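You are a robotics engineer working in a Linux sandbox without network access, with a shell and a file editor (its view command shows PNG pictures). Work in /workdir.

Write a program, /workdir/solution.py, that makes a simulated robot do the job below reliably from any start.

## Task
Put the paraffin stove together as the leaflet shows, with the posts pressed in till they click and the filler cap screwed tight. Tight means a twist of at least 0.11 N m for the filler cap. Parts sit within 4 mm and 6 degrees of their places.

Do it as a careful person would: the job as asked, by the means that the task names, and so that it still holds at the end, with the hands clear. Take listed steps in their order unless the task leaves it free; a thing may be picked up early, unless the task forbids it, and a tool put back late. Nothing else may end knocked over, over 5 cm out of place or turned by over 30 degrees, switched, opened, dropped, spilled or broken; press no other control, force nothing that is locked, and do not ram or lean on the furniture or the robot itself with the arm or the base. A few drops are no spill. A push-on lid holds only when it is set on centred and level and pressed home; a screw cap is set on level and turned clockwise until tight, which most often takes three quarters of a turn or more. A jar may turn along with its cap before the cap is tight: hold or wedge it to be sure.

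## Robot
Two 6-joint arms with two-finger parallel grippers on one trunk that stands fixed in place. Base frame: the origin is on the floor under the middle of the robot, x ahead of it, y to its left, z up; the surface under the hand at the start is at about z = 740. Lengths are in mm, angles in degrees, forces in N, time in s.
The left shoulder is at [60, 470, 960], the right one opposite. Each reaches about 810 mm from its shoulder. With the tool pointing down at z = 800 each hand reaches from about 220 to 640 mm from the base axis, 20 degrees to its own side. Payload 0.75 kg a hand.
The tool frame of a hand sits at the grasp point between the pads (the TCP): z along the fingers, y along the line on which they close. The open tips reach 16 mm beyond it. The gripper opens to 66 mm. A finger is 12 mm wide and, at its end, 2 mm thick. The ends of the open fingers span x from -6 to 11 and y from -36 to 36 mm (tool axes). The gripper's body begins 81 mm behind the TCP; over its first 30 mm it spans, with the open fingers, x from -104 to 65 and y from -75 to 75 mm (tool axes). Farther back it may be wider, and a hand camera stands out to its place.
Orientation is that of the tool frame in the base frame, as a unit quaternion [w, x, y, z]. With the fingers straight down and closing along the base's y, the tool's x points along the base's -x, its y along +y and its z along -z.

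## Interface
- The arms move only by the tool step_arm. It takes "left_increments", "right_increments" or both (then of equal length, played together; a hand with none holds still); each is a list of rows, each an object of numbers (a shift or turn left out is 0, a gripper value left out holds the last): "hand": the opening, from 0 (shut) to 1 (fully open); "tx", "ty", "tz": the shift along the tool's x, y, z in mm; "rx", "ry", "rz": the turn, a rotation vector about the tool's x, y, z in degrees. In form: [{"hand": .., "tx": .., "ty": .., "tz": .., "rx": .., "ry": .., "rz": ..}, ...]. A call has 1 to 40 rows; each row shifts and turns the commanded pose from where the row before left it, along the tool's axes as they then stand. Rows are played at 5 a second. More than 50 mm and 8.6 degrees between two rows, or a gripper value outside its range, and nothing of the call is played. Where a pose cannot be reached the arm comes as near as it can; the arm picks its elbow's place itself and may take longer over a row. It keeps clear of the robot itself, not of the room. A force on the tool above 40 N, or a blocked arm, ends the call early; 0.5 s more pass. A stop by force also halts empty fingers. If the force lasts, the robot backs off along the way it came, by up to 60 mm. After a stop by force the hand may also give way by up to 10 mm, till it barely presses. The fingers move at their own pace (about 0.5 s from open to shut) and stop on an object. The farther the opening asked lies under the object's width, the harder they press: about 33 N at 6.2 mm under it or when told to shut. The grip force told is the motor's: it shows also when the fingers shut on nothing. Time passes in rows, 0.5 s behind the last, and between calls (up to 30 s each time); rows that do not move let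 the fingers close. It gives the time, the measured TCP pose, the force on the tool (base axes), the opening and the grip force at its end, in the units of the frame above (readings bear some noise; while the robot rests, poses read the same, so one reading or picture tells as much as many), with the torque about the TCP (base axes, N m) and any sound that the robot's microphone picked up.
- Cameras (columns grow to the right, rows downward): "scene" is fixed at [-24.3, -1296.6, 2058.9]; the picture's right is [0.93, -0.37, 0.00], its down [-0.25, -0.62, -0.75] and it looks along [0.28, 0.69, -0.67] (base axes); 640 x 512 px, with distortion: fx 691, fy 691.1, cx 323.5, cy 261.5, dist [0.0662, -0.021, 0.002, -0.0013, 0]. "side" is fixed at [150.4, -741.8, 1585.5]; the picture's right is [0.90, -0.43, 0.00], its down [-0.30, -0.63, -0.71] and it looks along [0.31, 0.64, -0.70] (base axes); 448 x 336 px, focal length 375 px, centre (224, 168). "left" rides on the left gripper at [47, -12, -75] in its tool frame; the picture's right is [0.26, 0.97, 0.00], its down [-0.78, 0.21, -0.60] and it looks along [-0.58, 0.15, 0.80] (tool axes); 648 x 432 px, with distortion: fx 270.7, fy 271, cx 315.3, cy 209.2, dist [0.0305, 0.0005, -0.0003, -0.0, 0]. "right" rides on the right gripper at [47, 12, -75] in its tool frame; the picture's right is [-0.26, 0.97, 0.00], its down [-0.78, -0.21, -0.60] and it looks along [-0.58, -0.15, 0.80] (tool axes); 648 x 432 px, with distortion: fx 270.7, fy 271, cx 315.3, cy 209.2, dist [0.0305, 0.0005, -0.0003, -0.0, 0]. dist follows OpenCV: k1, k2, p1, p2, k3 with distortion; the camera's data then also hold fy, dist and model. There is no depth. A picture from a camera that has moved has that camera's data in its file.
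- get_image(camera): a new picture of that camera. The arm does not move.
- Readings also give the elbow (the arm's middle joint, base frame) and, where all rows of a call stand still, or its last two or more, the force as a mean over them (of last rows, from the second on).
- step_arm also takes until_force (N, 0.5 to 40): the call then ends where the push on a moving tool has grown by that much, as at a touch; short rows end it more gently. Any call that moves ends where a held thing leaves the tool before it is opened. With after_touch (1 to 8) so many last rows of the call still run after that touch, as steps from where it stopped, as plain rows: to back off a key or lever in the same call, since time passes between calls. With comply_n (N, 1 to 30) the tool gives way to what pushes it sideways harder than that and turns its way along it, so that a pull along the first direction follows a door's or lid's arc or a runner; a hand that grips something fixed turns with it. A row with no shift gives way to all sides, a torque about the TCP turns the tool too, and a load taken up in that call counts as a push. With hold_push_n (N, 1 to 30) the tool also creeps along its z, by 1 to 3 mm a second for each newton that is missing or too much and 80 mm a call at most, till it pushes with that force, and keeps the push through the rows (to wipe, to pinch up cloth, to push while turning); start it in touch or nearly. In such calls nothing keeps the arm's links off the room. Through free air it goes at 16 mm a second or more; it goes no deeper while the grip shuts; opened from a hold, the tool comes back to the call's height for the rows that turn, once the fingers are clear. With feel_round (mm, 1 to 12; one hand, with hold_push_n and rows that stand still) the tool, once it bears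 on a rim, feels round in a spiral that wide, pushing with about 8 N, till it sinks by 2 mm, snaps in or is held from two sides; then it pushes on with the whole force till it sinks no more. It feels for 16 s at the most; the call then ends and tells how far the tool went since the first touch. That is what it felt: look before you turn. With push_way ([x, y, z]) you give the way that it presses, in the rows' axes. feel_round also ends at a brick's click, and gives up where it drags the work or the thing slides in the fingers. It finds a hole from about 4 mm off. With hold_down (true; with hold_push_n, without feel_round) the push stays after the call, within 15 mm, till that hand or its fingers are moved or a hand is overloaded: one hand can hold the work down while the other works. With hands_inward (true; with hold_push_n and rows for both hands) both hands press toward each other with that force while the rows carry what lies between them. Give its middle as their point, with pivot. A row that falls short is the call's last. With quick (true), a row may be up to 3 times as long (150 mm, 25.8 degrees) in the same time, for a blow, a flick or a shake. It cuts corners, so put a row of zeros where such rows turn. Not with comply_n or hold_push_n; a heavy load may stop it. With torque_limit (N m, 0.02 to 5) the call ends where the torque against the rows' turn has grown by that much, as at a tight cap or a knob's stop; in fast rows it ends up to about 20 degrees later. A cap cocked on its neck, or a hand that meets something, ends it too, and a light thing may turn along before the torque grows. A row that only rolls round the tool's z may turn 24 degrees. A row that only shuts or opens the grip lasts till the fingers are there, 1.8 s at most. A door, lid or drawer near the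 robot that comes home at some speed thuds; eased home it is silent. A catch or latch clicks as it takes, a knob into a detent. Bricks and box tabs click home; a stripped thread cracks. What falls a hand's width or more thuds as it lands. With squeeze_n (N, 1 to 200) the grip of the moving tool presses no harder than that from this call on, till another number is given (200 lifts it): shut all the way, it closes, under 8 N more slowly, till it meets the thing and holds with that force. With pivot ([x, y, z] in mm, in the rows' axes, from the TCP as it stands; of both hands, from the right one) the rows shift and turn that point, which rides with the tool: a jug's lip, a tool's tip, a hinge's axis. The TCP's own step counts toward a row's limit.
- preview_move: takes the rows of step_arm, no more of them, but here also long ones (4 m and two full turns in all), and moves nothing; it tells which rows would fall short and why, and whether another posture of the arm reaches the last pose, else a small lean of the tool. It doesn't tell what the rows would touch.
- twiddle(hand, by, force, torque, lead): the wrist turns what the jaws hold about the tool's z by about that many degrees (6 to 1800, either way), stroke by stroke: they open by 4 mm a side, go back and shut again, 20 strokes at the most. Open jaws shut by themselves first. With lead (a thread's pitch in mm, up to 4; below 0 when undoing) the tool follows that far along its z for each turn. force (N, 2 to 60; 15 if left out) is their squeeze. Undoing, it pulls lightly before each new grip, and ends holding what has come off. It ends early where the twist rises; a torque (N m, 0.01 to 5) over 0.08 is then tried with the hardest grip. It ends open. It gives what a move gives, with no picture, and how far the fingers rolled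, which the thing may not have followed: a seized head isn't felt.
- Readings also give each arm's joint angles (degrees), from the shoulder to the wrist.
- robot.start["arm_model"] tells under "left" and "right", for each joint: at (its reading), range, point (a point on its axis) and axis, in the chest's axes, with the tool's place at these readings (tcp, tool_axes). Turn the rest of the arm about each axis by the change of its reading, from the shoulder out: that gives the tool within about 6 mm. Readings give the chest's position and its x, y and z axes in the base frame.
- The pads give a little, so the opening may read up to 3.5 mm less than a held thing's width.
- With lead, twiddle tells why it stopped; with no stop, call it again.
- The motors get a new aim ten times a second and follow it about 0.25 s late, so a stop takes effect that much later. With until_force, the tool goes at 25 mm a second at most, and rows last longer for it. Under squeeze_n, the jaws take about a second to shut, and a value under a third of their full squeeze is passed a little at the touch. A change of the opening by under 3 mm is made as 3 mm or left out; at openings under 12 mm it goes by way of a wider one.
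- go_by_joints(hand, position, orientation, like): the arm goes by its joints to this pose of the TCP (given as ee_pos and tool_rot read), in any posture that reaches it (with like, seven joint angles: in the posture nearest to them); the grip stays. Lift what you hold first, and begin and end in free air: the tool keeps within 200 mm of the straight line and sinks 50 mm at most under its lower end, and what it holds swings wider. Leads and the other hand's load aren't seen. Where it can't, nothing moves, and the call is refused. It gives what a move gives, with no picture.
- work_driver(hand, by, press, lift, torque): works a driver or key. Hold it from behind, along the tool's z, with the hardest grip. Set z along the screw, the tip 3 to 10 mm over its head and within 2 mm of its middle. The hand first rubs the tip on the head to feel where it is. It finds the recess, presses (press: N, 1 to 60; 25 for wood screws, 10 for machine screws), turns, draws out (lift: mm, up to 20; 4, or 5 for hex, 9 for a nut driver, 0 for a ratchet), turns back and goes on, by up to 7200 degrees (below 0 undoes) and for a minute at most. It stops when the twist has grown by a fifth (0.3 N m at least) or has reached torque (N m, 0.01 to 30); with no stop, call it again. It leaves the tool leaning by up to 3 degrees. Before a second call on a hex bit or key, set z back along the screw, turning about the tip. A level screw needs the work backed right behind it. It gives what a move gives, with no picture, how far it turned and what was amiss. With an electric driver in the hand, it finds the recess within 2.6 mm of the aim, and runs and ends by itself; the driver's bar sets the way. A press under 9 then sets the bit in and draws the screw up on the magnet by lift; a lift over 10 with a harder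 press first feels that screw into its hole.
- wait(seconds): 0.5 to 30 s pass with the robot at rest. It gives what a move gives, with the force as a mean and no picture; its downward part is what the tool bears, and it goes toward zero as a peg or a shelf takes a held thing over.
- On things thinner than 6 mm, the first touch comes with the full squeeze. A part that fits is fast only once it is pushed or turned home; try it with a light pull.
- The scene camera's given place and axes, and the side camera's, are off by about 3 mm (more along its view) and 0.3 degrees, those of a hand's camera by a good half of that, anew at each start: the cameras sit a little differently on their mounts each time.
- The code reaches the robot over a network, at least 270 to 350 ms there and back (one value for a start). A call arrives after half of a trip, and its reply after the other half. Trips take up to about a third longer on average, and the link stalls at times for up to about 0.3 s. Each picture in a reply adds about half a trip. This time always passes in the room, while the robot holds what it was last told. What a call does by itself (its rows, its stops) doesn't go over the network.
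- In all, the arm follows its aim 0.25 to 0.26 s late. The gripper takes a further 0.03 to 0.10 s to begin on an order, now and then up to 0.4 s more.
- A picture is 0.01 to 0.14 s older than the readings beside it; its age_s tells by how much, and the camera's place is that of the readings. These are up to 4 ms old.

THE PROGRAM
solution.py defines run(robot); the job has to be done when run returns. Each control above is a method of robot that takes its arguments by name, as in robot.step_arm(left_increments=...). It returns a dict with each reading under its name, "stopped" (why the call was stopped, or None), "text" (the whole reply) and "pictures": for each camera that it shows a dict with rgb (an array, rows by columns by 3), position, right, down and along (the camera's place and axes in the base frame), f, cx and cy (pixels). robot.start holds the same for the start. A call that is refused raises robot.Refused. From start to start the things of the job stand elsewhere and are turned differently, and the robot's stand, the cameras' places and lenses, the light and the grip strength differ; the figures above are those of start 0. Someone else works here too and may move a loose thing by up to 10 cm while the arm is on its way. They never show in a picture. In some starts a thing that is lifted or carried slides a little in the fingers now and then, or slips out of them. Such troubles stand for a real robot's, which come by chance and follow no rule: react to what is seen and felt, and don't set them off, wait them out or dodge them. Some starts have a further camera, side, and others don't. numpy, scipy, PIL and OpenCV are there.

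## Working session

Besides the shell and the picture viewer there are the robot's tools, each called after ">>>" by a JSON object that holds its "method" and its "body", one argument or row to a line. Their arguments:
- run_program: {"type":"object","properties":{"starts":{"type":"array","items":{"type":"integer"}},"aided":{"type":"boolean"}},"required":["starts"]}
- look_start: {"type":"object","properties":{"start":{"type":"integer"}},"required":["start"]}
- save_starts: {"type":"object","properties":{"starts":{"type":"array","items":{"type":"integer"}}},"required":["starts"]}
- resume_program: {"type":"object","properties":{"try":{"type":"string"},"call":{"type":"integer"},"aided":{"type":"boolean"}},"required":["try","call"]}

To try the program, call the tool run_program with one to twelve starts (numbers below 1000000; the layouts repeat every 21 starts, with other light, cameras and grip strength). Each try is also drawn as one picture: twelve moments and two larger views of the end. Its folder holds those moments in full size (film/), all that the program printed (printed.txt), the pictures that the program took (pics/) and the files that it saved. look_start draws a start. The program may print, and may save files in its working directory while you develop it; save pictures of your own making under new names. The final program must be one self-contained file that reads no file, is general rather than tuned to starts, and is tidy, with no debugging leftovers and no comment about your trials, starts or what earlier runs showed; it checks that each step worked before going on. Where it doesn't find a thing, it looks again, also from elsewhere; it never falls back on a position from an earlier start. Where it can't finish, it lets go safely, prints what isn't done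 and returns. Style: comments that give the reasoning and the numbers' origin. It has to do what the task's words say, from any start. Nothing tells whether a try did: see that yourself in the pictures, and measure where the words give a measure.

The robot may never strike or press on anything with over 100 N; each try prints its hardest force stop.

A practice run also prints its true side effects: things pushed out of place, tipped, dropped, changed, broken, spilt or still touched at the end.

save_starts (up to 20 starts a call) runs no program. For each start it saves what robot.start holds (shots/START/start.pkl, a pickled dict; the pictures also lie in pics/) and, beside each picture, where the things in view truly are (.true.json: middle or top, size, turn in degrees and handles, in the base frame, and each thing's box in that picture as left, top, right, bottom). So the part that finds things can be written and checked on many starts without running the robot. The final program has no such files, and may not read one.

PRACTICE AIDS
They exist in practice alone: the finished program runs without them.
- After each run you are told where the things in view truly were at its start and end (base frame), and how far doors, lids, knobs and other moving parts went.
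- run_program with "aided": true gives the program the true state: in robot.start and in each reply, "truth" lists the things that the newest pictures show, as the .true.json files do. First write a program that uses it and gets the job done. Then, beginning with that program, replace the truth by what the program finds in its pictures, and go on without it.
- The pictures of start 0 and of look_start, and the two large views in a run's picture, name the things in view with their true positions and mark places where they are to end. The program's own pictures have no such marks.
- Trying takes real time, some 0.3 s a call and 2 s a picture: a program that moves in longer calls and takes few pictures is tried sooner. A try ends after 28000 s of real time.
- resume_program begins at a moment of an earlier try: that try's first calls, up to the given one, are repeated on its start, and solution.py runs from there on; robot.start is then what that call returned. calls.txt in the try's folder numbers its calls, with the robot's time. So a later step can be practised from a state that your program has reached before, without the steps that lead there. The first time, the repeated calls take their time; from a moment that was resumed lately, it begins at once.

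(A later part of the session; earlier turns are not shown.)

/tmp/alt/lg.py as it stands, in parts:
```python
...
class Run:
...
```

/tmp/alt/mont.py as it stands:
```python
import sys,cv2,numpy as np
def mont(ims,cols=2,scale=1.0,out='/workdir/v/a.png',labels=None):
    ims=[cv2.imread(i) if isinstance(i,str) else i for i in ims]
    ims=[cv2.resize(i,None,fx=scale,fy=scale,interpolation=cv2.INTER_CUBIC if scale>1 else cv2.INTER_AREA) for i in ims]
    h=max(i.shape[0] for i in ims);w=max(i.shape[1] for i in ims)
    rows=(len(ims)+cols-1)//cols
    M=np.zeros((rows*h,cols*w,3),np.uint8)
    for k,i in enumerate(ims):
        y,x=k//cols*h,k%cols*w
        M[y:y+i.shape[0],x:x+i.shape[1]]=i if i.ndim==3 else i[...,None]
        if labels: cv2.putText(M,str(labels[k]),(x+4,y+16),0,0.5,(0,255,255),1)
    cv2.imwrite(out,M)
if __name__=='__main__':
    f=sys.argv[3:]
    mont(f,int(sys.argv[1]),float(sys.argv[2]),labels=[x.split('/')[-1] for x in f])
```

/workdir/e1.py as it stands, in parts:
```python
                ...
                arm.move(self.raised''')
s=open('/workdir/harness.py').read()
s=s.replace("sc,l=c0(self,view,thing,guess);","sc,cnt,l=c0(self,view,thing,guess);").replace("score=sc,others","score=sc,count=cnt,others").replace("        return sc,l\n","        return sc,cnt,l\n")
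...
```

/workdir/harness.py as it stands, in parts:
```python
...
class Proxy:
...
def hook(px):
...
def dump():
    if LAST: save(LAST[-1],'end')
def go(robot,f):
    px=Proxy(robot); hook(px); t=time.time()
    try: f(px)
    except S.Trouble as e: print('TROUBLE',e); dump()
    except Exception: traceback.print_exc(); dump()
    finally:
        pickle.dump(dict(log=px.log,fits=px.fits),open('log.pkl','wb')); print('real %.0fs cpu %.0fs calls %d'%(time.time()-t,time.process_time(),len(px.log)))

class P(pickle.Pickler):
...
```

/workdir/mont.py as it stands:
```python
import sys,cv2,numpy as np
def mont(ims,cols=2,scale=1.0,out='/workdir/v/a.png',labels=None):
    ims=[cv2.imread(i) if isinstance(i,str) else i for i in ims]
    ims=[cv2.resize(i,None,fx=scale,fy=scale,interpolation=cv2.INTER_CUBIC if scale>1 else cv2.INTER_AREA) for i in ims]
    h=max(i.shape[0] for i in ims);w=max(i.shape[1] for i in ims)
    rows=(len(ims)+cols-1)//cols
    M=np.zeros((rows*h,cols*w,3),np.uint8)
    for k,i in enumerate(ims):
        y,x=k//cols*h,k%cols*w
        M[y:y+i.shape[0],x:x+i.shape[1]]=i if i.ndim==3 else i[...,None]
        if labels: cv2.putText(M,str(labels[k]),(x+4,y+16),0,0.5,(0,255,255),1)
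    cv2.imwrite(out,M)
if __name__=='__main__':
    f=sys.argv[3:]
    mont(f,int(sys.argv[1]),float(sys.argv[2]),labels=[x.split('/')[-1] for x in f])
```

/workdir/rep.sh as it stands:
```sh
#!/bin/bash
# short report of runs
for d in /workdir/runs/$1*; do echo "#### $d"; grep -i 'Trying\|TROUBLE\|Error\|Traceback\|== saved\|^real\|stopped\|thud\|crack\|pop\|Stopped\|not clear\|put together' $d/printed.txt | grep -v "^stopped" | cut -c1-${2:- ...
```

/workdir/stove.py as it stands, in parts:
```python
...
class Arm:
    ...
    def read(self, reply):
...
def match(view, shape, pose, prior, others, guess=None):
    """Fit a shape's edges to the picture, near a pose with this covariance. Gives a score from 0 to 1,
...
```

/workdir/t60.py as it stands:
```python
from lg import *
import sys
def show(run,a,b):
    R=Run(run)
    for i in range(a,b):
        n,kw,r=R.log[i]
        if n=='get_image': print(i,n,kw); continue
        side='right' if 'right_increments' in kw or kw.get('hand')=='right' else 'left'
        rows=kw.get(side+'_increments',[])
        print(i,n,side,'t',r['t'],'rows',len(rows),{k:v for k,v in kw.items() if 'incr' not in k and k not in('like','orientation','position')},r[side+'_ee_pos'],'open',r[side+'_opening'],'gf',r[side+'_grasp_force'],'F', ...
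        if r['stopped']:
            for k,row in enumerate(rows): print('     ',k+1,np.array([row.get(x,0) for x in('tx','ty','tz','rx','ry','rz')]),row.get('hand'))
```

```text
truly, at the start (base frame, mm): stove tank middle [511.0, 29.0, 790.0], turned -99.0 degrees; wick middle [552.0, 307.0, 803.0], turned -91.0 degrees; wick middle [551.0, 273.0, 803.0], turned -91.0 degrees; wick middle [551.0, 239.0, 803.0], turned -91.0 degrees; wick middle [551.0, 205.0, 803.0], turned -91.0 degrees; wick middle [588.0, 307.0, 803.0], turned -91.0 degrees; wick middle [587.0, 273.0, 803.0], turned -91.0 degrees; wick middle [587.0, 239.0, 803.0], turned -91.0 degrees; wick middle [587.0, 205.0, 803.0], turned -91.0 degrees; narrow sleeve middle [423.0, -165.0, 780.0], turned -72.0 degrees; wide sleeve middle [545.0, -336.0, 780.0], turned -86.0 degrees; heat jacket middle [545.0, -197.0, 780.0], turned -91.0 degrees; flame spreader middle [314.0, -152.0, 752.0], turned -120.0 degrees; drip plate middle [385.0, 361.0, 748.0], turned -83.0 degrees; pot support middle [358.0, -323.0, 756.0], turned -95.0 degrees; post middle [605.0, 454.0, 814.0], turned -97.0 degrees
truly, at the end (base frame, mm): stove tank middle [512.0, 29.0, 790.0], turned -99.0 degrees; wick middle [549.0, 38.0, 803.0], turned -83.0 degrees; wick middle [532.0, 61.0, 803.0], turned -90.0 degrees; wick middle [503.0, 66.0, 803.0], turned -55.0 degrees; wick middle [475.0, 19.0, 803.0], turned -116.0 degrees; wick middle [479.0, 48.0, 803.0], turned -65.0 degrees; wick middle [492.0, -4.0, 803.0], turned -65.0 degrees; wick middle [521.0, -8.0, 803.0], turned -68.0 degrees; wick middle [544.0, 9.0, 803.0], turned -123.0 degrees; narrow sleeve middle [513.0, 29.0, 872.0], turned 39.0 degrees; wide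 sleeve middle [513.0, 31.0, 872.0], turned -151.0 degrees; heat jacket middle [513.0, 29.0, 872.0], turned -112.0 degrees; flame spreader middle [513.0, 29.0, 916.0], turned 103.0 degrees; drip plate middle [514.0, 29.0, 926.0], turned 141.0 degrees; pot support middle [515.0, 31.0, 937.0], turned 174.0 degrees; post middle [451.0, -48.0, 864.0], turned -161.0 degrees
.1,-5.8 -0.2,-0.4,-14.2 0.8,-0.8,-15.0/3 1.8,-1.9,-15.2/4 3.1,-2.0,-15.2/8 z 2.8 tilt 1.2 [ 0.6 -1.6  9. ]
   press [ 1.15 -1.16  2.74] 141.1 [ 0.6 -1.6  9. ] []
  [487] !! step_arm None ['heard: snap']
pressed [ 0.5  0.3 11.9] [ 1.99 -2.11  1.41] ['snap']
== saved s4 at call 489 t=1025.9
plan drip plate left 13.4 6.0 [-37.  42.  98.   3.  42. -40.] [-42.  40.  61.  -5.  72.  96.]
miss [-0.24  0.71  0.95] [ 0.09 -0.16  0.04 -0.11  0.23  0.02] [ 0.14 -0.4  -0.03 -0.01]
grasp [-0.55 -0.24 -1.67] opening 2.9 [0.56, 0.56]
hangs [-0.92 -0.09  0.06 -0.55  0.03  1.75] [0.59, 0.58]
held drip plate [-1.02 -0.12 -0.18 -0.46  0.08  1.79] [0.28, 0.37, 0.38, 0.28] [508.85  28.93  -8.73]
held drip plate [-0.94 -0.14 -0.22 -0.44  0.19  1.8 ] [0.31, 0.34, 0.37, 0.31] [508.89  28.91  -8.69]
  lower -0.8,0.6,8.0y0.1 -1.8,1.1,4.1y0.1 0.6,0.3,5.1y0.1 0.3,0.1,1.8y0.1 0.0,-0.4,-1.6y0.0 -0.2,-0.3,-4.7y0.0 -0.5,-0.4,-7.0y-0.0 -0.7,0.1,-7.9y-0.0 0.9,-0.2,-9.4 z 4.6 tilt 0.2 [ 0.2  0.8 -0.7]
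held drip plate [-0.67 -0.21 -0.15 -0.74  0.25  2.1 ] [0.38, 0.38, 0.38, 0.37] [508.86  28.77  -8.69]
  highest side [1.86 0.15 4.22] 1.4
check drip plate [   1.61    0.34    1.17    0.51   -0.03 -120.22] [0.37, 0.47, 0.45, 0.26]
== saved s5 at call 525 t=1085.3
plan pot support right -3.6 48.0 [  10.   56.   85.   42.   72. -142.] [ 45.  48.  58. -14.  26.  21.]
miss [-2.44 -1.89 -0.27] [-0.11 -0.41  0.82 -0.19 -0.46 -0.21] [-0.04  0.02 -0.17 -0.12]
miss [0.77 0.96 0.96] [-0.01 -0.18  0.2   0.08 -0.03  0.01] [-0.07  0.05 -0.19 -0.13]
grasp [-0.46 -1.17 -0.75] opening 57.6 [0.23, 0.24]
   evidence pot support 1 1 18.7 best 16.0
hangs [ 2.32  0.4  -5.44  2.8  -1.05  2.18] [0.26, 0.33]
held pot support [ 1.39  0.49 -4.06  2.67  0.67  0.86] [0.29, 0.16, 0.28, 0.11] [508.81  28.64  -8.79]
  lower -0.4,-1.3,1.6y0.3 -0.7,-0.4,-1.0y0.1 -0.5,0.1,-0.9y0.2 -0.3,0.8,-4.3y0.3 0.9,-0.0,-6.5y0.2 2.6,0.0,-8.5y0.2 2.8,0.9,-10.0/6 z 1.0 tilt 1.0 [1.  0.9 4. ]
   evidence pot support 1 1 24.4 best 21.4
held pot support [-0.48  2.2  -1.19  0.78  1.   -0.13] [0.28, 0.22, 0.28, 0.04] [509.07  28.56  -8.84]
  highest side [1.64 2.83 0.37] 0.2
check pot support [  1.56   2.71   0.27   0.08  -0.21 -87.42] [0.23, 0.26, 0.25, 0.15]
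Trying again, as the pot support is not seated.
plan pot support right -5.8 48.0 [ 44.  49.  57. -10.  26.  15.] [ 45.  48.  59. -15.  26.  22.]
   evidence pot support 0.15 1 0.0 best 3.0
   evidence pot support 1 1 5.7 best 3.0
== saved s6 at call 552 t=1142.5
real 1551s cpu 101s calls 556

start 24: the program ran to its end; ended at 1284 s after 631 calls; force stops 0; side effects: none; picture: runs/046_start24/film.png
truly, at the start (base frame, mm): stove tank middle [519.0, 25.0, 790.0], turned -88.0 degrees; wick middle [591.0, 290.0, 803.0], turned -76.0 degrees; wick middle [599.0, 257.0, 803.0], turned -76.0 degrees; wick middle [607.0, 224.0, 803.0], turned -76.0 degrees; wick middle [615.0, 191.0, 803.0], turned -76.0 degrees; wick middle [626.0, 299.0, 803.0], turned -76.0 degrees; wick middle [634.0, 266.0, 803.0], turned -76.0 degrees; wick middle [642.0, 233.0, 803.0], turned -76.0 degrees; wick middle [650.0, 200.0, 803.0], turned -76.0 degrees; narrow sleeve middle [317.0, -59.0, 780.0], turned -91.0 degrees; wide sleeve middle [565.0, -340.0, 780.0], turned -92.0 degrees; heat jacket middle [564.0, -189.0, 780.0], turned -95.0 degrees; flame spreader middle [352.0, -155.0, 752.0], turned -84.0 degrees; drip plate middle [407.0, 339.0, 748.0], turned -90.0 degrees; pot support middle [356.0, -313.0, 756.0], turned -84.0 degrees; post middle [630.0, 449.0, 814.0], turned -121.0 degrees
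truly, at the end (base frame, mm): stove tank middle [521.0, 25.0, 790.0], turned -89.0 degrees; wick middle [556.0, 40.0, 803.0], turned -78.0 degrees; wick middle [535.0, 60.0, 803.0], turned -87.0 degrees; wick middle [486.0, 39.0, 803.0], turned -87.0 degrees; wick middle [507.0, -11.0, 803.0], turned -106.0 degrees; wick middle [536.0, -10.0, 803.0], turned -58.0 degrees; wick middle [556.0, 11.0, 803.0], turned -96.0 degrees; narrow sleeve middle [522.0, 25.0, 872.0], turned -10.0 degrees; wide sleeve middle [523.0, 26.0, 872.0], turned 1.0 degrees; heat jacket middle [521.0, 26.0, 872.0], turned -42.0 degrees; flame spreader middle [523.0, 26.0, 916.0], turned 37.0 degrees; drip plate middle [520.0, 25.0, 926.0], turned 151.0 degrees; pot support middle [522.0, 27.0, 937.0], turned -179.0 degrees; post middle [474.0, -61.0, 864.0], turned -81.0 degrees; post middle [471.0, 109.0, 864.0], turned 156.0 degrees; post middle [619.0, 26.0, 864.0], turned 135.0 degrees
 0.59] [522.19  20.03   0.72]
  lower -1.0,0.6,12.8 -0.5,0.4,10.8 0.1,0.6,7.4 0.2,0.9,3.9 -1.1,-1.7,2.3 1.7,0.2,1.3 -0.4,-0.6,-0.4 -1.0,0.2,-1.6 -0.4,0.6,-3.6 1.0,1.1,-7.2 -0.1,-0.8,-13.4 0.2,-1.4,-15.4/2 -0.0,-2.8,-15.7/6 z 2.3 tilt 0.9 [ 1.3 -1.4  7. ]
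   press [-1.55 -1.96  2.3 ] 123.1 [ 1.3 -1.4  7. ] []
   press [-1.64 -2.03  2.19] 123.0 [ 1.7 -4.1 11.9] []
  [565] !! step_arm None ['heard: snap']
pressed [ 2.8 -4.3 13.8] [ 0.44 -1.07  1.31] ['snap']
== saved s4 at call 567 t=1158.4
plan drip plate left 13.0 6.0 [-40.  45.  93.   9.  46. -30.] [-45.  44.  56.   2.  75.  89.]
miss [0.6  0.78 0.47] [ 0.2  -0.11  0.08 -0.16 -0.08  0.41] [-0.06  0.01  0.14 -0.04]
grasp [-0.34 -0.3  -1.94] opening 2.8 [0.46, 0.46]
hangs [ 0.03  0.12  0.45  1.   -0.2   2.4 ] [0.58, 0.58]
held drip plate [ 0.32  0.27  0.38  1.64 -0.12  2.45] [0.29, 0.39, 0.4, 0.29] [522.55  20.15   0.59]
held drip plate [0.26 0.35 0.55 1.75 0.05 2.39] [0.31, 0.35, 0.36, 0.31] [522.69  20.27   0.54]
  lower -0.3,-0.1,9.4y-0.3 -0.9,0.4,5.8y-0.2 -0.4,0.0,2.7y-0.2 -0.1,-0.1,0.5y-0.2 -0.6,0.5,-3.8y-0.2 1.3,1.5,-5.0y0.2 0.2,2.4,-7.5y0.2 -1.2,0.3,-9.3 z 4.7 tilt 0.4 [-0.5 -1.3 -0.4]
held drip plate [0.02 0.39 0.5  1.96 0.19 2.17] [0.37, 0.35, 0.34, 0.36] [522.92  20.18   0.52]
  highest side [-1.17  0.55  4.  ] 1.1
check drip plate [  -1.59    0.23    1.41    0.71   -0.01 -119.88] [0.35, 0.37, 0.39, 0.31]
== saved s5 at call 601 t=1216.3
plan pot support right -3.9 48.0 [  14.   58.   80.   38.   77. -149.] [ 41.  52.  52.   8.  28. -13.]
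   evidence pot support 0.15 1 0.0 best 3.0
   evidence pot support 1 1 6.4 best 3.0
miss [-0.95  0.4   0.01] [ 0.12 -0.35  0.53  0.01 -0.56 -0.13] [ 0.17 -0.29 -0.19  0.12]
grasp [-0.67  0.29  0.72] opening 57.8 [0.14, 0.18]
   evidence pot support 0.15 1 9.6 best 3.0
hangs [-0.85  0.03  0.94  0.42 -1.62  0.05] [0.2, 0.2]
   evidence pot support 1 1 16.4 best 16.0
held pot support [-2.11  1.04  4.44 -0.32 -0.02  0.25] [0.34, 0.07, 0.17, 0.19] [522.36  19.89   0.39]
  lower -0.5,-2.4,-0.1y0.3 -0.8,-0.6,-0.7y0.6 -0.4,-0.1,-3.2y0.6 -3.2,0.4,-6.0y0.9 -1.3,-1.9,-8.1y0.7 2.0,-1.0,-7.1y0.6 0.9,0.8,-8.7y0.6 0.1,2.0,-9.8y0.5 1.1,2.5,-10.7/4y0.0 1.1,2.5,-10.8/8 z 0.2 tilt 0.6 [0.5 1.2 6.5]
held pot support [-2.35  1.36  4.24 -0.24  0.07  0.16] [0.34, 0.11, 0.16, 0.34] [522.57  20.02   0.54]
  highest side [0.46 2.39 0.18] 0.6
check pot support [  0.26   2.03   0.41  -0.01  -0.26 -90.18] [0.33, 0.2, 0.17, 0.22]
== saved s6 at call 628 t=1271.4
real 1731s cpu 115s calls 632
```

```bash
cd /workdir && python3 - <<'E'
s=open('harness.py').read()
s=s.replace('''    px=Proxy(robot); hook(px); t=time.time()
    try: f(px)
    except S.Trouble as e: print('TROUBLE',e); dump()
    except Exception: traceback.print_exc(); dump()
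    finally:
        pickle.dump(dict(log=px.log,fits=px.fits),open('log.pkl','wb')); print('real %.0fs cpu %.0fs calls %d'%(time.time()-t,time.process_time(),len(px.log)))
''','''    import sys,io
    px=Proxy(robot); hook(px); t=time.time(); out=sys.stdout; sys.stdout=buf=io.StringIO()
    try: f(px)
    except S.Trouble as e: print('TROUBLE',e); dump()
    except Exception: traceback.print_exc(file=buf); dump()
    finally:
        pickle.dump(dict(log=px.log,fits=px.fits),open('log.pkl','wb')); print('real %.0fs cpu %.0fs calls %d'%(time.time()-t,time.process_time(),len(px.log)))
        sys.stdout=out; open('dev.txt','w').write(buf.getvalue())
        print('\\n'.join([l[:90] for l in buf.getvalue().splitlines() if l.startswith(('Trying','TROUBLE','>> ','Traceback'))][-5:]))
''')
open('harness.py','w').write(s)
s=open('rep.sh').read().replace('$d/printed.txt','$(ls $d/dev.txt $d/printed.txt 2>/dev/null | head -1)')
open('rep.sh','w').write(s)
E
./rep.sh 046 100 | uniq | sed 's/real.*//' | grep -v '^$'; for k in 17 19; do grep -n -B4 -A1 'slipped out' runs/046_start$k/printed.txt | cut -c1-200; done
```

```text
#### /workdir/runs/046_start13
s0@50 s1@110 s2@311 Trying again, as the heat jacket did not go in.
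s3@440 s4@522 s5@554 Trying again, as the pot support is not seated.
s6@581 
#### /workdir/runs/046_start14
s0@50 Trying again, as there is no way to handle the filler cap.
Trying again, as there is no way to handle the filler cap.
TROUBLE there is no way to handle the filler cap
end@106 
#### /workdir/runs/046_start15
s0@50 s1@104 s2@306 Trying again, as the narrow sleeve is not where it should be.
s3@427 s4@501 s5@536 s6@565 
#### /workdir/runs/046_start16
s0@50 Trying again, as the tank is not where it should be.
Trying again, as the filler cap did not go in.
s1@144 s2@348 s3@461 s4@542 s5@580 s6@606 
#### /workdir/runs/046_start17
s0@50 s1@110 s2@314   [321] !! step_arm stopped in row 6 (right hand): the held thing left the tool; the commanded pose 
Trying again, as stopped in row 6 (right hand): the held thing left the tool; the commanded pose is 
Trying again, as there is no way to handle the narrow sleeve.
TROUBLE there is no way to handle the narrow sleeve
end@385 
#### /workdir/runs/046_start18
s0@50 s1@110 s2@310 s3@424 s4@497 s5@535 Trying again, as the pot support is not where it should be.
s6@575 
#### /workdir/runs/046_start19
s0@50 s1@106 s2@308   [315] !! step_arm stopped in row 9 (right hand): the held thing left the tool; the commanded pose 
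Trying again, as stopped in row 9 (right hand): the held thing left the tool; the commanded pose is 
Trying again, as there is no way to handle the narrow sleeve.
TROUBLE there is no way to handle the narrow sleeve
end@378 
#### /workdir/runs/046_start20
s0@50 s1@107 s2@303 s3@408 s4@484 Trying again, as the drip plate did not go in.
s5@536 s6@563 
#### /workdir/runs/046_start21
s0@50 s1@107 s2@312 s3@426 s4@505 Trying again, as the drip plate did not go in.
s5@563 Trying again, as the pot support is not seated.
s6@619 
#### /workdir/runs/046_start22
s0@50 s1@109 s2@297 s3@405 Trying again, as the fingers missed the post.
Trying again, as the fingers missed the post.
  [484] !! step_arm stopped in row 6 (left hand): the held thing left the tool; the commanded pose i
Trying again, as stopped in row 6 (left hand): the held thing left the tool; the commanded pose is n
s4@531 s5@563 s6@591 
#### /workdir/runs/046_start23
s0@50 s1@106 s2@306 s3@417 s4@489 s5@525 Trying again, as the pot support is not seated.
s6@552 
#### /workdir/runs/046_start24
s0@50 s1@104 Trying again, as the wick did not go in.
Trying again, as the wick did not go in.
s2@346 s3@460 Trying again, as the post slipped out.
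s4@567 s5@601 s6@628 
```

```bash
cd /workdir && python3 - <<'E'
from t60 import show
show('046_start17',316,323); show('046_start19',310,317)
E
for k in 17 19; do grep -B5 'left the tool' runs/046_start$k/printed.txt | cut -c1-220 | head -7; done; grep -B22 -A12 'left the tool' runs/046_start22/printed.txt | cut -c1-200 | head -60; grep -B6 -A12 'post slipped' runs/046_start24/printed.txt | cut -c1-260
```

```text
316 step_arm right t 696.4 rows 13 {} [390.1, -200.1, 857.8] open 66.0 gf 0.2 F [-0.5, -0.1, -0.8] None None
317 get_image {'camera': 'right'}
318 step_arm right t 699.4 rows 7 {} [393.8, -176.1, 808.7] open 66.0 gf 0.1 F [-0.4, -0.8, -0.6] None None
319 step_arm right t 700.8 rows 1 {'squeeze_n': 20} [393.7, -175.6, 809.0] open 56.7 gf 18.2 F [-0.7, -0.2, 0.2] None None
320 step_arm right t 703.5 rows 9 {} [394.9, -174.9, 858.7] open 56.7 gf 18.5 F [1.6, 1.3, -0.6] None None
321 step_arm right t 705.7 rows 20 {} [394.6, -174.3, 965.2] open 36.0 gf 0.1 F [-0.6, -0.5, -2.2] stopped in row 6 (right hand): the held thing left the tool; the commanded pose is now the measured one None
      1 [ -8.4   -4.61 -10.05   1.04  -0.93  -0.17] None
      2 [-4.99 -0.59 -9.95  0.01 -0.03  0.02] None
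      3 [ -7.77  -0.91 -15.52   0.01  -0.04   0.04] None
      4 [-10.1   -1.16 -20.22   0.01  -0.05   0.05] None
      5 [-11.98  -1.35 -24.04   0.02  -0.05   0.06] None
      6 [-13.43  -1.48 -26.98   0.02  -0.05   0.07] None
      7 [-16.8   -4.74  13.86  -0.18   1.2    2.95] None
      8 [-29.28  -6.13  14.44   1.9   -0.25   3.87] None
      9 [-29.69  -1.37  15.05   1.72  -0.06   3.93] None
      10 [-29.79   2.51  14.93   1.76  -0.13   3.88] None
      11 [-28.2    6.33  14.22   1.68  -0.11   3.74] None
      12 [-25.42   9.27  12.93   1.56  -0.08   3.48] None
      13 [-21.64  10.93  11.16   1.4   -0.05   3.13] None
      14 [-17.09  11.07   9.06   1.2   -0.03   2.68] None
      15 [ 9.86  1.66 18.21  0.08  0.71  0.12] None
      16 [ -8.46  -0.44 -16.68  -0.07  -2.59   0.06] None
      17 [ 1.78  0.13  3.41 -0.01 -0.   -0.02] None
      18 [ 0.  0.  0. -0.  0. -0.] None
      19 [ 0.  0.  0. -0.  0. -0.] None
      20 [ 4.99 -0.94 10.99  0.01  0.94 -0.15] None
322 wait left t 707.6 rows 0 {'seconds': 1} [351.7, 154.9, 988.2] open 65.4 gf 0.0 F [-0.6, 0.7, -0.2] None None
310 step_arm right t 694.2 rows 27 {} [404.5, -139.5, 849.8] open 65.8 gf 0.1 F [-1.4, -3.3, -0.9] None None
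311 get_image {'camera': 'right'}
312 step_arm right t 697.2 rows 7 {} [415.4, -168.5, 804.3] open 65.8 gf 0.2 F [-1.1, -1.1, -0.2] None None
313 step_arm right t 698.8 rows 1 {'squeeze_n': 20} [415.6, -168.4, 804.4] open 57.2 gf 19.7 F [0.8, 1.8, 2.3] None None
314 step_arm right t 701.4 rows 9 {} [417.8, -166.8, 853.5] open 57.2 gf 19.5 F [2.6, 1.8, -0.1] None None
315 step_arm right t 704.5 rows 32 {} [421.9, -164.0, 973.5] open 30.8 gf 0.0 F [0.0, 0.4, -1.5] stopped in row 9 (right hand): the held thing left the tool; the commanded pose is now the measured one thud
      1 [ -3.33   5.65 -12.66  -1.56   1.17   0.71] None
      2 [-3.35  0.46 -5.98 -0.02 -0.01 -0.02] None
      3 [-5.39  0.74 -9.61 -0.03 -0.01 -0.03] None
      4 [ -7.28   1.   -12.94  -0.04  -0.02  -0.05] None
      5 [ -9.01   1.25 -15.98  -0.06  -0.02  -0.06] None
      6 [-11.79   2.34 -18.72  -0.32  -0.38  -0.08] None
      7 [-12.16   1.74 -21.08  -0.07  -0.05  -0.06] None
      8 [ -8.77   2.65 -20.24  -0.7    0.01  -1.11] None
      9 [17.41  7.95 13.74 -1.47 -0.9  -6.62] None
      10 [ 6.91 10.36 -3.64 -3.53  0.21 -5.81] None
      11 [ 6.33 11.65 -3.27 -3.71  0.22 -6.08] None
      12 [ 5.48 12.8  -2.75 -3.85  0.23 -6.28] None
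      13 [ 4.4  13.75 -2.1  -3.95  0.23 -6.41] None
      14 [ 4.57 14.36 -1.35 -4.01  0.65 -6.4 ] None
      15 [ 1.72 14.85 -0.51 -4.04  0.22 -6.5 ] None
      16 [-2.15 13.55  1.69 -3.86  0.18 -6.19] None
      17 [-1.22 14.64  1.2  -3.96  0.18 -6.33] None
      18 [-2.59 14.04  1.99 -3.86  0.15 -6.16] None
      19 [-3.78 13.14  2.7  -3.71  0.13 -5.92] None
      20 [-4.74 11.99  3.27 -3.53  0.11 -5.64] None
      21 [-5.4  10.68  3.69 -3.3   0.1  -5.29] None
      22 [-5.75  9.29  3.93 -3.04  0.09 -4.9 ] None
      23 [-5.77  7.86  3.98 -2.76  0.09 -4.45] None
      24 [-5.51  6.48  3.83 -2.44  0.09 -3.94] None
      25 [-4.97  5.16  3.5  -2.09  0.08 -3.37] None
      26 [ 9.08  0.12 12.65 -0.45  0.83 -0.89] None
      27 [-11.11  -0.3  -17.65   0.08  -2.74   0.4 ] None
      28 [ 3.85 -0.41  5.62  0.01 -0.    0.03] None
      29 [20.06 -1.92 27.51  0.32  2.69 -0.04] None
      30 [ 0.  0.  0. -0. -0. -0.] None
      31 [ 0.  0.  0. -0. -0. -0.] None
      32 [-11.22   3.48 -14.95  -0.47  -1.72  -0.24] None
316 wait left t 706.3 rows 0 {'seconds': 1} [379.7, 144.5, 986.9] open 65.6 gf 0.0 F [0.3, -0.4, 1.1] None None
check wick [ -0.02   0.16  -0.6   -0.2   -0.02 -19.96] [0.8, 0.54, 0.54, 0.81]
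== saved s2 at call 314 t=686.8
plan narrow sleeve right 12.1 26.0 [ 34.  35. 102.  39.  29. -82.] [54. 59. 38. -2. 55.  2.]
miss [-0.43 -0.91 -1.29] [ 0.07  0.01  0.26 -0.18 -0.42  0.07] [ 0.04  0.    0.03 -0.03]
grasp [0.88 0.44 0.67] opening 56.7 [0.48, 0.49]
  [321] !! step_arm stopped in row 6 (right hand): the held thing left the tool; the commanded pose is now the measured one ['stopped in row 6 (right hand): the held thing left the tool; the commanded pose is now the mea
Trying again, as stopped in row 6 (right hand): the held thing left the tool; the commanded pose is now the measured one.
check wick [  0.16  -0.06  -0.41   0.04   0.1  -19.92] [0.65, 0.6, 0.59, 0.66]
== saved s2 at call 308 t=681.9
plan narrow sleeve right 11.7 32.0 [ 51.  55.  66. -26.  76. 133.] [50. 59. 40. -1. 47.  7.]
miss [ 0.02 -0.75  0.01] [ 0.1  -0.41  0.85 -0.53 -0.79  0.67] [ 0.11 -0.27 -0.04 -0.01]
grasp [-0.65 -0.02  0.28] opening 57.2 [0.4, 0.39]
  [315] !! step_arm stopped in row 9 (right hand): the held thing left the tool; the commanded pose is now the measured one ['heard: thud', 'stopped in row 9 (right hand): the held thing left the tool; the commanded pose
Trying again, as stopped in row 9 (right hand): the held thing left the tool; the commanded pose is now the measured one.
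Trying again, as the fingers missed the post.
plan post left 1.7 38.0 [  5.  69.  31. -33.  67.  76.] [-41.  63.  34.   1.  46.   6.]
miss [-1.08 -1.2  -7.83] [-0.11  0.67  0.08  0.03 -0.14 -0.12] [ 0.38 -0.44  0.05  0.04]
miss [0.6  0.06 2.52] [-0.09  0.27 -0.35  0.23  0.17  0.02] [ 0.42 -0.5   0.02  0.07]
miss [ 0.17 -0.32  2.67] [-0.04  0.02  0.   -0.15  0.03  0.01] [ 0.42 -0.5   0.02  0.07]
grasp [ 0.68  0.19 -0.55] opening 8.4 [0.55, 0.55]
making room for left
held post [ 0.84  0.28 -0.71 -0.07  0.71  0.05] [0.4, 0.31, 0.31, 0.4] [486.45  13.02   4.91]
  lower 0.6,1.1,12.1 0.6,0.1,10.7 0.2,-0.1,5.6 -0.1,-0.6,2.5 0.6,0.3,-1.5 0.5,1.0,-3.8 0.9,0.0,-5.7 -0.1,-0.1,-14.1 -0.0,-0.0,-16.3/3 1.2,-1.3,-16.4/2 2.6,-3.3,-16.6/5 z 1.4 tilt 1.0 [ 1.9 -0.8  6.3]
   press [ 1.21 -2.57  1.35] 140.8 [ 1.9 -0.8  6.3] []
  [452] !! step_arm None ['heard: snap']
pressed [ 4.7 -2.  11.1] [ 1.6  -1.75  0.3 ] ['snap']
plan post left 6.2 38.0 [-7. 56. 57.  1. 30.  5.] [-47.  30.  92.   7.  20.  -4.]
miss [ 0.23 -1.77  1.51] [-0.16  0.04 -0.48  0.12  0.64 -0.2 ] [ 0.76 -0.9   0.02  0.28]
grasp [-2.31 -0.87 -0.78] opening 8.2 [0.5, 0.5]
held post [-0.19 -0.08 -0.81 -0.69 -0.25  0.48] [0.55, 0.65, 0.65, 0.55] [486.95  12.34   4.63]
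  [476] !! step_arm None ['heard: snap']
  lower 1.2,0.5,11.2 0.7,-1.3,9.0 0.1,-0.8,6.1 0.0,0.6,3.9 -0.0,0.5,2.0 -0.6,-1.2,-0.6 0.2,-0.2,-3.3 0.4,0.7,-6.9 0.2,-0.4,-14.8 1.1,-1.1,-16.1 1.6,-1.9,-16.2/4 2.2,-2.3,-17.0/8 z 1.0 tilt 0.6 [-2.1  
pressed [-2.1  2.5  9.1] [ 2.19 -2.34  0.98] ['snap']
plan post left 9.5 44.0 [-10.  56.  60.   5.  21.  -1.] [-63.  59.  44.  41.  46. -56.]
miss [ 0.1  -0.93  1.63] [-0.08 -0.08 -0.23 -0.    0.39  0.02] [ 0.78 -0.92  0.    0.26]
grasp [-1.94 -0.78 -1.09] opening 6.8 [0.5, 0.5]
  [484] !! step_arm stopped in row 6 (left hand): the held thing left the tool; the commanded pose is now the measured one ['stopped in row 6 (left hand): the held thing left the tool; the commanded p
Trying again, as stopped in row 6 (left hand): the held thing left the tool; the commanded pose is now the measured one.
   evidence tank 0.15 1 5.3 best 3.0
  guess post [714.24 366.7  749.14] 0.0 75.3 [714.57 367.98 748.23] 1.0
   evidence post 0.15 1 0.0 best 3.0
   evidence post 1 -1 59.4 best 59.3
  guess post [712.41 364.4  743.08] 0.0 59.4 [715.8  368.64 746.32] 1.0
  guess post [712.32 364.33 761.21] 0.0 56.1 [714.22 367.1  761.18] 1.0
  guess post [712.24 364.26 779.21] 0.0 56.5 [714.16 367.1  778.85] 1.0
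  guess post [712.16 364.19 797.21] 0.0 54.2 [713.91 367.03 796.81] 1.0
   evidence post 0.15 1 -2.3 best 3.0
   evidence post 1 1 3.3 best 3.0
  guess post [635.93 425.4  742.99] 0.0 3.3 [631.44 422.6  741.14] 5.0
   evidence post 0.15 1 -0.4 best 3.0
   press [ 2.03 -0.12  2.33] 135.8 [ 3.7 -2.9  5.8] []
  [487] !! step_arm None ['heard: snap']
pressed [ 5.7 -3.8  9.3] [ 0.95 -0.19  0.92] ['snap']
plan post left 14.0 26.0 [-12.  48.  67.  27.  52. -61.] [-42.  37.  75.   4.  42.  -0.]
miss [ 1.08 -1.31 -0.04] [-0.08  0.11 -0.16 -0.06 -0.18  0.17] [ 0.9  -1.2   0.18  0.16]
grasp [ 0.23 -1.65  0.04] opening 8.6 [0.53, 0.53]
Trying again, as the post slipped out.
   evidence tank 0.15 1 5.2 best 3.0
  guess post [618.16 415.9  745.92] 0.0 66.0 [617.9  415.97 745.44] 1.0
   evidence post 0.15 1 0.0 best 3.0
  guess post [617.68 412.82 739.99] 0.0 59.6 [618.11 415.24 742.36] 1.0
   evidence post 0.15 1 6.6 best 3.0
   evidence post 1 1 51.9 best 6.6
   evidence post 1 -1 52.3 best 51.9
  guess post [617.67 412.8  757.92] 0.0 52.3 [618.61 415.66 746.44] 1.0
  guess post [617.67 412.78 775.92] 0.0 42.2 [617.58 414.99 775.83] 1.0
  guess post [617.66 412.76 793.9 ] 0.0 37.6 [617.08 414.78 793.  ] 0.0
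   evidence post 0.15 1 -1.5 best 3.0
   evidence post 1 -1 3.2 best 3.0
```

```bash
cd /workdir && cat > t68.py <<'E'
from lg import *
import sys,glob,os
for d in sorted(glob.glob('runs/046*')+glob.glob('runs/045*')):
    R=Run(os.path.basename(d)); last={}
    for i,(n,kw,r) in enumerate(R.log):
        if n!='get_image': continue
        for t in r.get('truth',[]):
            if t['name'] in('wick','post'): continue
            c=np.array(t['centre']); 
            if t['name'] in last:
                c0,y0=last[t['name']]
                if abs(c[2]-c0[2])<1.5 and c[2]<795 and S.norm(c-c0)>12 and '046' in d: print(d,i,t['name'],c0,c,round(S.norm(c-c0)),y0,t['yaw'])
            last[t['name']]=c,t['yaw']
E
python3 t68.py; grep -h -B3 -A8 'tank is not' runs/046_start16/printed.txt | cut -c1-200; grep -B12 'missed the post' runs/046_start22/printed.txt | cut -c1-200
```

```text
runs/046_start15 309 narrow sleeve [ 408. -163.  780.] [ 393. -106.  780.] 59 -91.0 -91.0
runs/046_start16 52 stove tank [523.  34. 790.] [474.  57. 790.] 54 -86.0 -86.0
runs/046_start18 538 pot support [ 361. -312.  756.] [ 337. -359.  756.] 53 -87.0 -87.0
miss [ 0.32 -1.25  0.39] [-0.38 -0.48 -0.    0.02 -0.24 -0.1 ] [-0.07 -0.27 -0.11 -0.04]
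grasp [0.11 2.9  0.29] opening 31.6 [0.43, 0.43]
   evidence tank 0.15 1 -8.7 best 3.0
Trying again, as the tank is not where it should be.
   evidence tank 0.15 1 -28.4 best 3.0
  guess tank [485.9   52.08 737.61] 0.0 102.3 [486.08  51.63 737.61] 0.0
  guess tank [486.18  52.36 737.6 ] 0.0 101.8 [486.15  51.71 737.6 ] 0.0
  guess tank [487.05  52.53 737.58] 0.0 102.1 [486.39  51.71 737.58] 0.0
making room for left
held filler cap [ 0.61  0.35 -2.55  0.25  1.87 -0.02] [0.39, 0.39, 0.67, 0.67] [485.72  51.69   5.37]
  lower -1.6,1.0,6.4 0.1,0.6,4.7 0.3,0.5,3.5 0.3,-0.1,1.5 0.0,-0.4,1.1/6 z 7.1 tilt 0.4 [-1.4  1.5  6.8]
Trying again, as the filler cap did not go in.
check heat jacket [ 0.62  1.04  0.14 -0.75 -0.21 20.39] [0.31, 0.56, 0.56, 0.24]
plan flame spreader right 5.0 40.0 [  42.   62.   66.   19.   87. -154.] [50. 48. 58. -5. 33.  9.]
miss [ 0.31 -2.25  0.84] [-0.17 -0.45  0.63 -0.23 -0.33 -0.25] [ 0.34 -0.65 -0.04  0.07]
grasp [-0.33  1.16 -1.06] opening 12.7 [0.35, 0.35]
held flame spreader [-0.63  0.02 -1.4  -0.57  0.87  0.53] [0.22, 0.09, 0.2, 0.14] [487.1   12.58   4.88]
  lower -2.1,-0.1,6.1 0.5,-0.1,7.5 0.3,0.9,6.5 0.4,-0.6,3.4 -0.2,-0.5,0.7 -0.1,-0.2,-0.4 0.3,0.7,-2.9 0.6,1.3,-3.4/6 z 2.6 tilt 0.8 [0.8 0.2 6.4]
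   evidence flame spreader 1 -1 18.7 best 17.1
check flame spreader [  -0.05    1.01    1.21    2.08    0.37 -150.23] [0.25, 0.25, 0.28, 0.17]
== saved s3 at call 405 t=843.5
plan post left 2.1 56.0 [  9.  67.  43. -57.  61.  95.] [-31.  70.  28. -49.  57.  75.]
miss [0.12 1.36 0.89] [ 0.1  -0.32  0.52 -0.24 -0.41 -0.13] [ 0.57 -0.74  0.04 -0.04]
grasp [-0.32  0.81 -1.31] opening 6.0 [0.54, 0.54]
Trying again, as the fingers missed the post.
plan post left 2.1 56.0 [  9.  68.  42. -56.  62.  95.] [-31.  70.  28. -49.  57.  75.]
miss [ 0.64 -0.57  3.29] [-0.1  -0.58  0.61 -0.29 -0.59  0.03] [ 0.34 -0.43 -0.   -0.08]
miss [-0.67  0.02  0.73] [-0.01 -0.26  0.03  0.12  0.18  0.09] [ 0.3  -0.43 -0.02 -0.08]
grasp [-0.67  0.17 -1.02] opening 5.9 [0.55, 0.55]
Trying again, as the fingers missed the post.
plan post left 2.4 56.0 [  9.  68.  42. -56.  63.  95.] [-31.  70.  28. -49.  57.  75.]
miss [1.13 0.39 0.53] [ 0.05  0.21 -0.38 -0.21  0.06 -0.23] [ 0.27 -0.37 -0.   -0.01]
grasp [-0.56  1.08 -0.15] opening 5.8 [0.56, 0.55]
Trying again, as the fingers missed the post.
```

```bash
cd /workdir && cat > t69.py <<'E'
from lg import *
import sys,glob,os,re
for d in sorted(glob.glob('runs/046*')+glob.glob('runs/044*')):
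    R=Run(os.path.basename(d)); out=[]
    leans=re.findall(r'plan post left \S+ (\d+)',open(d+'/printed.txt').read())
    for i,(n,kw,r) in enumerate(R.log):
        if kw.get('squeeze_n')==40:
            out.append(f"{leans.pop(0) if leans else ''}:{r['left_opening']}/{r['left_grasp_force']:.0f}>{R.log[i+1][2]['left_opening']}>{R.log[i+2][2].get('left_opening')}")
    print(d[5:],*out)
E
python3 t69.py; python3 - <<'E'
from t60 import show
show('046_start22',480,485)
import re
from lg import *
R=Run('046_start24')
i=[i for i,(n,kw,r) in enumerate(R.log) if kw.get('squeeze_n')==40]
show('046_start24',i[1]-2,i[1]+4)
E
```

```text
044_start10 38:8.2/28>8.5>8.5 32:8.5/29>8.5>8.5 38:8.5/29>8.5>8.5
044_start11 44:8.4/33>8.4>8.4 26:8.4/33>8.4>8.4
044_start12
044_start9 32:8.2/33>8.2>8.2 26:8.2/33>8.5>8.5 44:8.2/33>8.2>8.2
046_start13 38:8.2/33>8.6>8.6 26:8.6/33>8.2>8.2 50:8.2/33>8.2>8.2
046_start14
046_start15 44:8.4/33>8.4>8.4 26:8.5/33>8.5>8.4 38:8.5/33>8.5>8.5
046_start16 32:8.5/33>8.5>8.5 26:8.5/33>8.5>8.5 44:7.8/32>7.8>7.8
046_start17
046_start18 56:6.6/25>6.6>6.3 26:8.8/25>8.8>8.8 50:7.3/25>6.3>6.3
046_start19
046_start20 38:8.7/21>8.7>8.7 26:8.7/21>8.7>8.7 38:8.4/21>8.4>8.4
046_start21 38:8.5/34>8.5>8.5 26:8.5/33>8.5>8.5 38:8.5/33>8.5>8.5
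046_start22 56:6.0/33>26.0>26.0 56:5.9/34>25.9>25.9 56:5.8/33>25.9>25.9 38:8.4/33>8.4>8.4 38:8.2/33>8.2>8.2 44:6.8/34>0.0>0.0 44:8.1/33>8.1>8.1
046_start23 44:8.5/33>8.5>8.5 26:8.5/33>8.5>8.5 38:8.5/33>8.5>8.5
046_start24 44:8.2/28>8.2>8.2 26:8.6/28>4.7>4.7 27:8.6/28>8.6>8.6 56:6.6/28>6.5>6.5
480 step_arm left t 995.7 rows 24 {} [674.4, 362.2, 899.9] open 26.3 gf 0.0 F [2.2, -0.2, 0.5] None None
481 get_image {'camera': 'left'}
482 step_arm left t 998.5 rows 7 {} [712.4, 356.3, 862.0] open 26.3 gf 0.1 F [-2.8, 0.7, -1.8] None None
483 step_arm left t 999.7 rows 1 {'squeeze_n': 40} [712.8, 356.3, 862.5] open 6.8 gf 33.5 F [-0.4, 0.3, 0.0] None None
484 step_arm left t 1001.6 rows 9 {} [712.3, 357.4, 909.4] open 0.0 gf 23.3 F [-0.1, 0.2, -2.1] stopped in row 6 (left hand): the held thing left the tool; the commanded pose is now the measured one None
      1 [-16.64   0.81 -12.88  -0.06  -1.38   0.02] None
      2 [-6.45  0.95 -6.53 -0.09  0.   -0.04] None
      3 [-8.39  1.25 -8.49 -0.13  0.   -0.05] None
      4 [-8.4   1.27 -8.49 -0.13  0.   -0.06] None
      5 [-6.46  0.99 -6.53 -0.1   0.   -0.05] None
      6 [-2.59  0.4  -2.61 -0.04  0.   -0.02] None
      7 [ 0. -0.  0.  0.  0. -0.] None
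      8 [ 0. -0.  0.  0.  0. -0.] None
      9 [11.83 -0.91  9.89  0.02  1.3   0.03] None
492 get_image {'camera': 'left'}
493 step_arm left t 1001.4 rows 7 {} [617.7, 419.9, 863.7] open 26.1 gf 0.0 F [2.1, -0.2, 0.5] None None
494 step_arm left t 1002.7 rows 1 {'squeeze_n': 40} [617.5, 419.8, 863.6] open 8.6 gf 28.2 F [3.3, -1.1, 1.1] None None
495 step_arm left t 1005.5 rows 9 {} [616.9, 419.1, 910.4] open 4.7 gf 27.9 F [-1.9, 0.4, -1.0] None None
496 wait left t 1007.4 rows 0 {'seconds': 1} [616.8, 418.8, 911.6] open 4.7 gf 28.1 F [-3.0, 1.2, -1.9] None None
497 go_by_joints left t 1008.4 rows 0 {'hand': 'left'} [614.1, 419.6, 907.5] open 4.7 gf 27.9 F [5.8, -0.6, -1.8] None None
```

```bash
cd /workdir && cat > t70.py <<'E'
import glob,re,collections,numpy as np
D=collections.defaultdict(list)
for d in sorted(glob.glob('runs/046*')+glob.glob('runs/044*')):
    L=open(d+'/printed.txt').read().splitlines(); cur=None
    for i,l in enumerate(L):
        m=re.match(r'plan (.*) (left|right) (\S+) (\d+)',l)
        if m: cur=m[1],int(m[4])
        m=re.match(r'grasp \[(.*)\] opening (\S+)',l)
        if m:
            h=next((x for x in L[i+1:i+8] if x.startswith('held')),None)
            D[cur].append(float(m[2]))
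            if cur[0]=='post' and float(m[2])<8: print(d[5:],cur,l[:45],h and h[:60])
for k in sorted(D): print(k,len(D[k]),np.percentile(D[k],[0,25,50,75,100]))
E
python3 t70.py; grep -h -B4 -A3 'wick did not' runs/046_start24/printed.txt | cut -c1-330
```

```text
046_start16 ('post', 44) grasp [-1.36 -1.3  -0.91] opening 7.8 [0.57,  held post [-0.46 -0.24 -2.31 -1.49 -0.12  1.43] [0.47, 0.59,
046_start18 ('post', 56) grasp [-0.41  0.83  1.  ] opening 6.6 [0.38,  held post [-0.23  0.08 -1.77 -0.13 -0.26  0.27] [0.67, 0.53,
046_start18 ('post', 50) grasp [-0.95  0.8   1.54] opening 7.3 [0.35,  held post [ 0.15  0.23 -2.77  0.35 -0.79 -0.2 ] [0.58, 0.52,
046_start22 ('post', 56) grasp [-0.32  0.81 -1.31] opening 6.0 [0.54,  None
046_start22 ('post', 56) grasp [-0.67  0.17 -1.02] opening 5.9 [0.55,  None
046_start22 ('post', 56) grasp [-0.56  1.08 -0.15] opening 5.8 [0.56,  None
046_start22 ('post', 44) grasp [-1.94 -0.78 -1.09] opening 6.8 [0.5, 0 None
046_start24 ('post', 56) grasp [-1.29  0.7  -0.42] opening 6.6 [0.63,  held post [ 0.08  0.01 -1.4  -0.11  0.2   0.19] [0.59, 0.41,
('drip plate', 6) 11 [2.7  2.85 3.1  3.1  4.2 ]
('filler cap', 0) 15 [31.5 31.7 32.  32.2 32.4]
('flame spreader', 39) 1 [12.9 12.9 12.9 12.9 12.9]
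('flame spreader', 40) 12 [12.6   12.6   12.7   12.825 12.9  ]
('heat jacket', 32) 2 [0.8  0.95 1.1  1.25 1.4 ]
('heat jacket', 38) 10 [0.7 0.8 1.  1.3 1.9]
('narrow sleeve', 26) 3 [56.7  56.75 56.8  56.9  57.  ]
('narrow sleeve', 32) 7 [56.2 56.3 56.4 56.9 57.2]
('narrow sleeve', 38) 5 [56.1 56.8 56.8 57.  57.1]
('post', 26) 10 [8.2 8.5 8.5 8.6 8.8]
('post', 27) 1 [8.6 8.6 8.6 8.6 8.6]
('post', 32) 3 [8.2  8.35 8.5  8.5  8.5 ]
('post', 38) 11 [8.2 8.3 8.5 8.5 8.7]
('post', 44) 8 [6.8   8.025 8.2   8.4   8.5  ]
('post', 50) 2 [7.3   7.525 7.75  7.975 8.2  ]
('post', 56) 5 [5.8 5.9 6.  6.6 6.6]
('pot support', 42) 1 [57.5 57.5 57.5 57.5 57.5]
('pot support', 48) 11 [57.5  57.6  57.6  57.75 57.8 ]
('pot support', 50) 1 [57.8 57.8 57.8 57.8 57.8]
('wick', 32) 106 [6.4 6.6 6.7 6.8 7.2]
('wick', 38) 14 [6.5   6.6   6.65  6.775 6.9  ]
('wide sleeve', 38) 13 [1.2 1.4 1.7 1.9 2. ]
miss [-1.09 -0.31 -1.43] [ 0.04  0.08  0.05 -0.68  0.16  0.83] [ 0.3  -0.37  0.1   0.03]
grasp [ 0.01 -0.22  0.4 ] opening 7.0 [0.44, 0.44]
held wick [-0.65  0.05  1.83 -0.02  2.11 -0.  ] [0.37, 0.57, 0.58, 0.38] [520.74  19.82   0.96]
  lower -0.6,1.2,9.3 0.2,0.7,6.6 0.9,-0.8,6.2 -0.1,-0.4,2.4 -0.6,-0.5,1.9 0.3,-1.0,-1.0 0.4,-1.3,-2.0/5 z 93.0 tilt 0.3 [0.4 0.3 5.6]
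Trying again, as the wick did not go in.
held wick [-0.92  0.12  2.4   0.2   3.11 -0.1 ] [0.32, 0.53, 0.54, 0.3] [520.77  19.77   0.94]
  lower -0.0,0.4,10.2 -0.5,0.9,7.1 1.0,-0.4,6.2 -0.7,-1.7,5.9 0.6,0.0,5.2 -0.8,-0.8,3.6 1.2,1.2,2.1 -1.0,-0.2,1.7 -0.1,0.6,1.0 0.8,0.9,-1.0 0.2,0.2,-3.1/5 z 91.9 tilt 0.1 [ 0.4 -0.1  5.3]
Trying again, as the wick did not go in.
held wick [-1.22  0.16  2.7   0.27  4.1  -0.1 ] [0.38, 0.54, 0.55, 0.32] [520.78  20.06   0.94]
  lower -0.8,-0.6,12.3 0.4,0.7,10.0 -0.7,0.1,6.4 -0.1,0.9,2.6 -0.0,-0.8,0.4 1.2,0.3,-1.3 0.4,0.0,-2.7 0.7,-0.4,-2.7/3 1.5,-1.2,-2.5/4 3.2,-3.3,-2.7/9 z 92.3 tilt 1.4 [ 1.4  0.3 10.4]
Trying again, as the wick did not go in.
held wick [-1.49  0.1   2.32 -0.02  4.55 -0.01] [0.31, 0.55, 0.56, 0.28] [521.    20.05   0.87]
  lower 0.8,1.2,12.9 -0.8,0.1,9.2 1.3,0.2,6.7 -0.1,-0.5,6.0 1.0,-0.1,3.4 -0.5,-0.1,0.5 0.5,-0.4,-0.6 0.4,-0.2,-4.2 0.3,1.2,-23.2 -0.5,-0.4,-43.1 -0.2,-0.7,-60.8 z 34.2 tilt 0.4 [ 1.4 -0.3  1.8]
check wick [-0.1   0.15 -0.26 -0.14 -0.1  -0.16] [0.67, 0.7, 0.67, 0.68]
```

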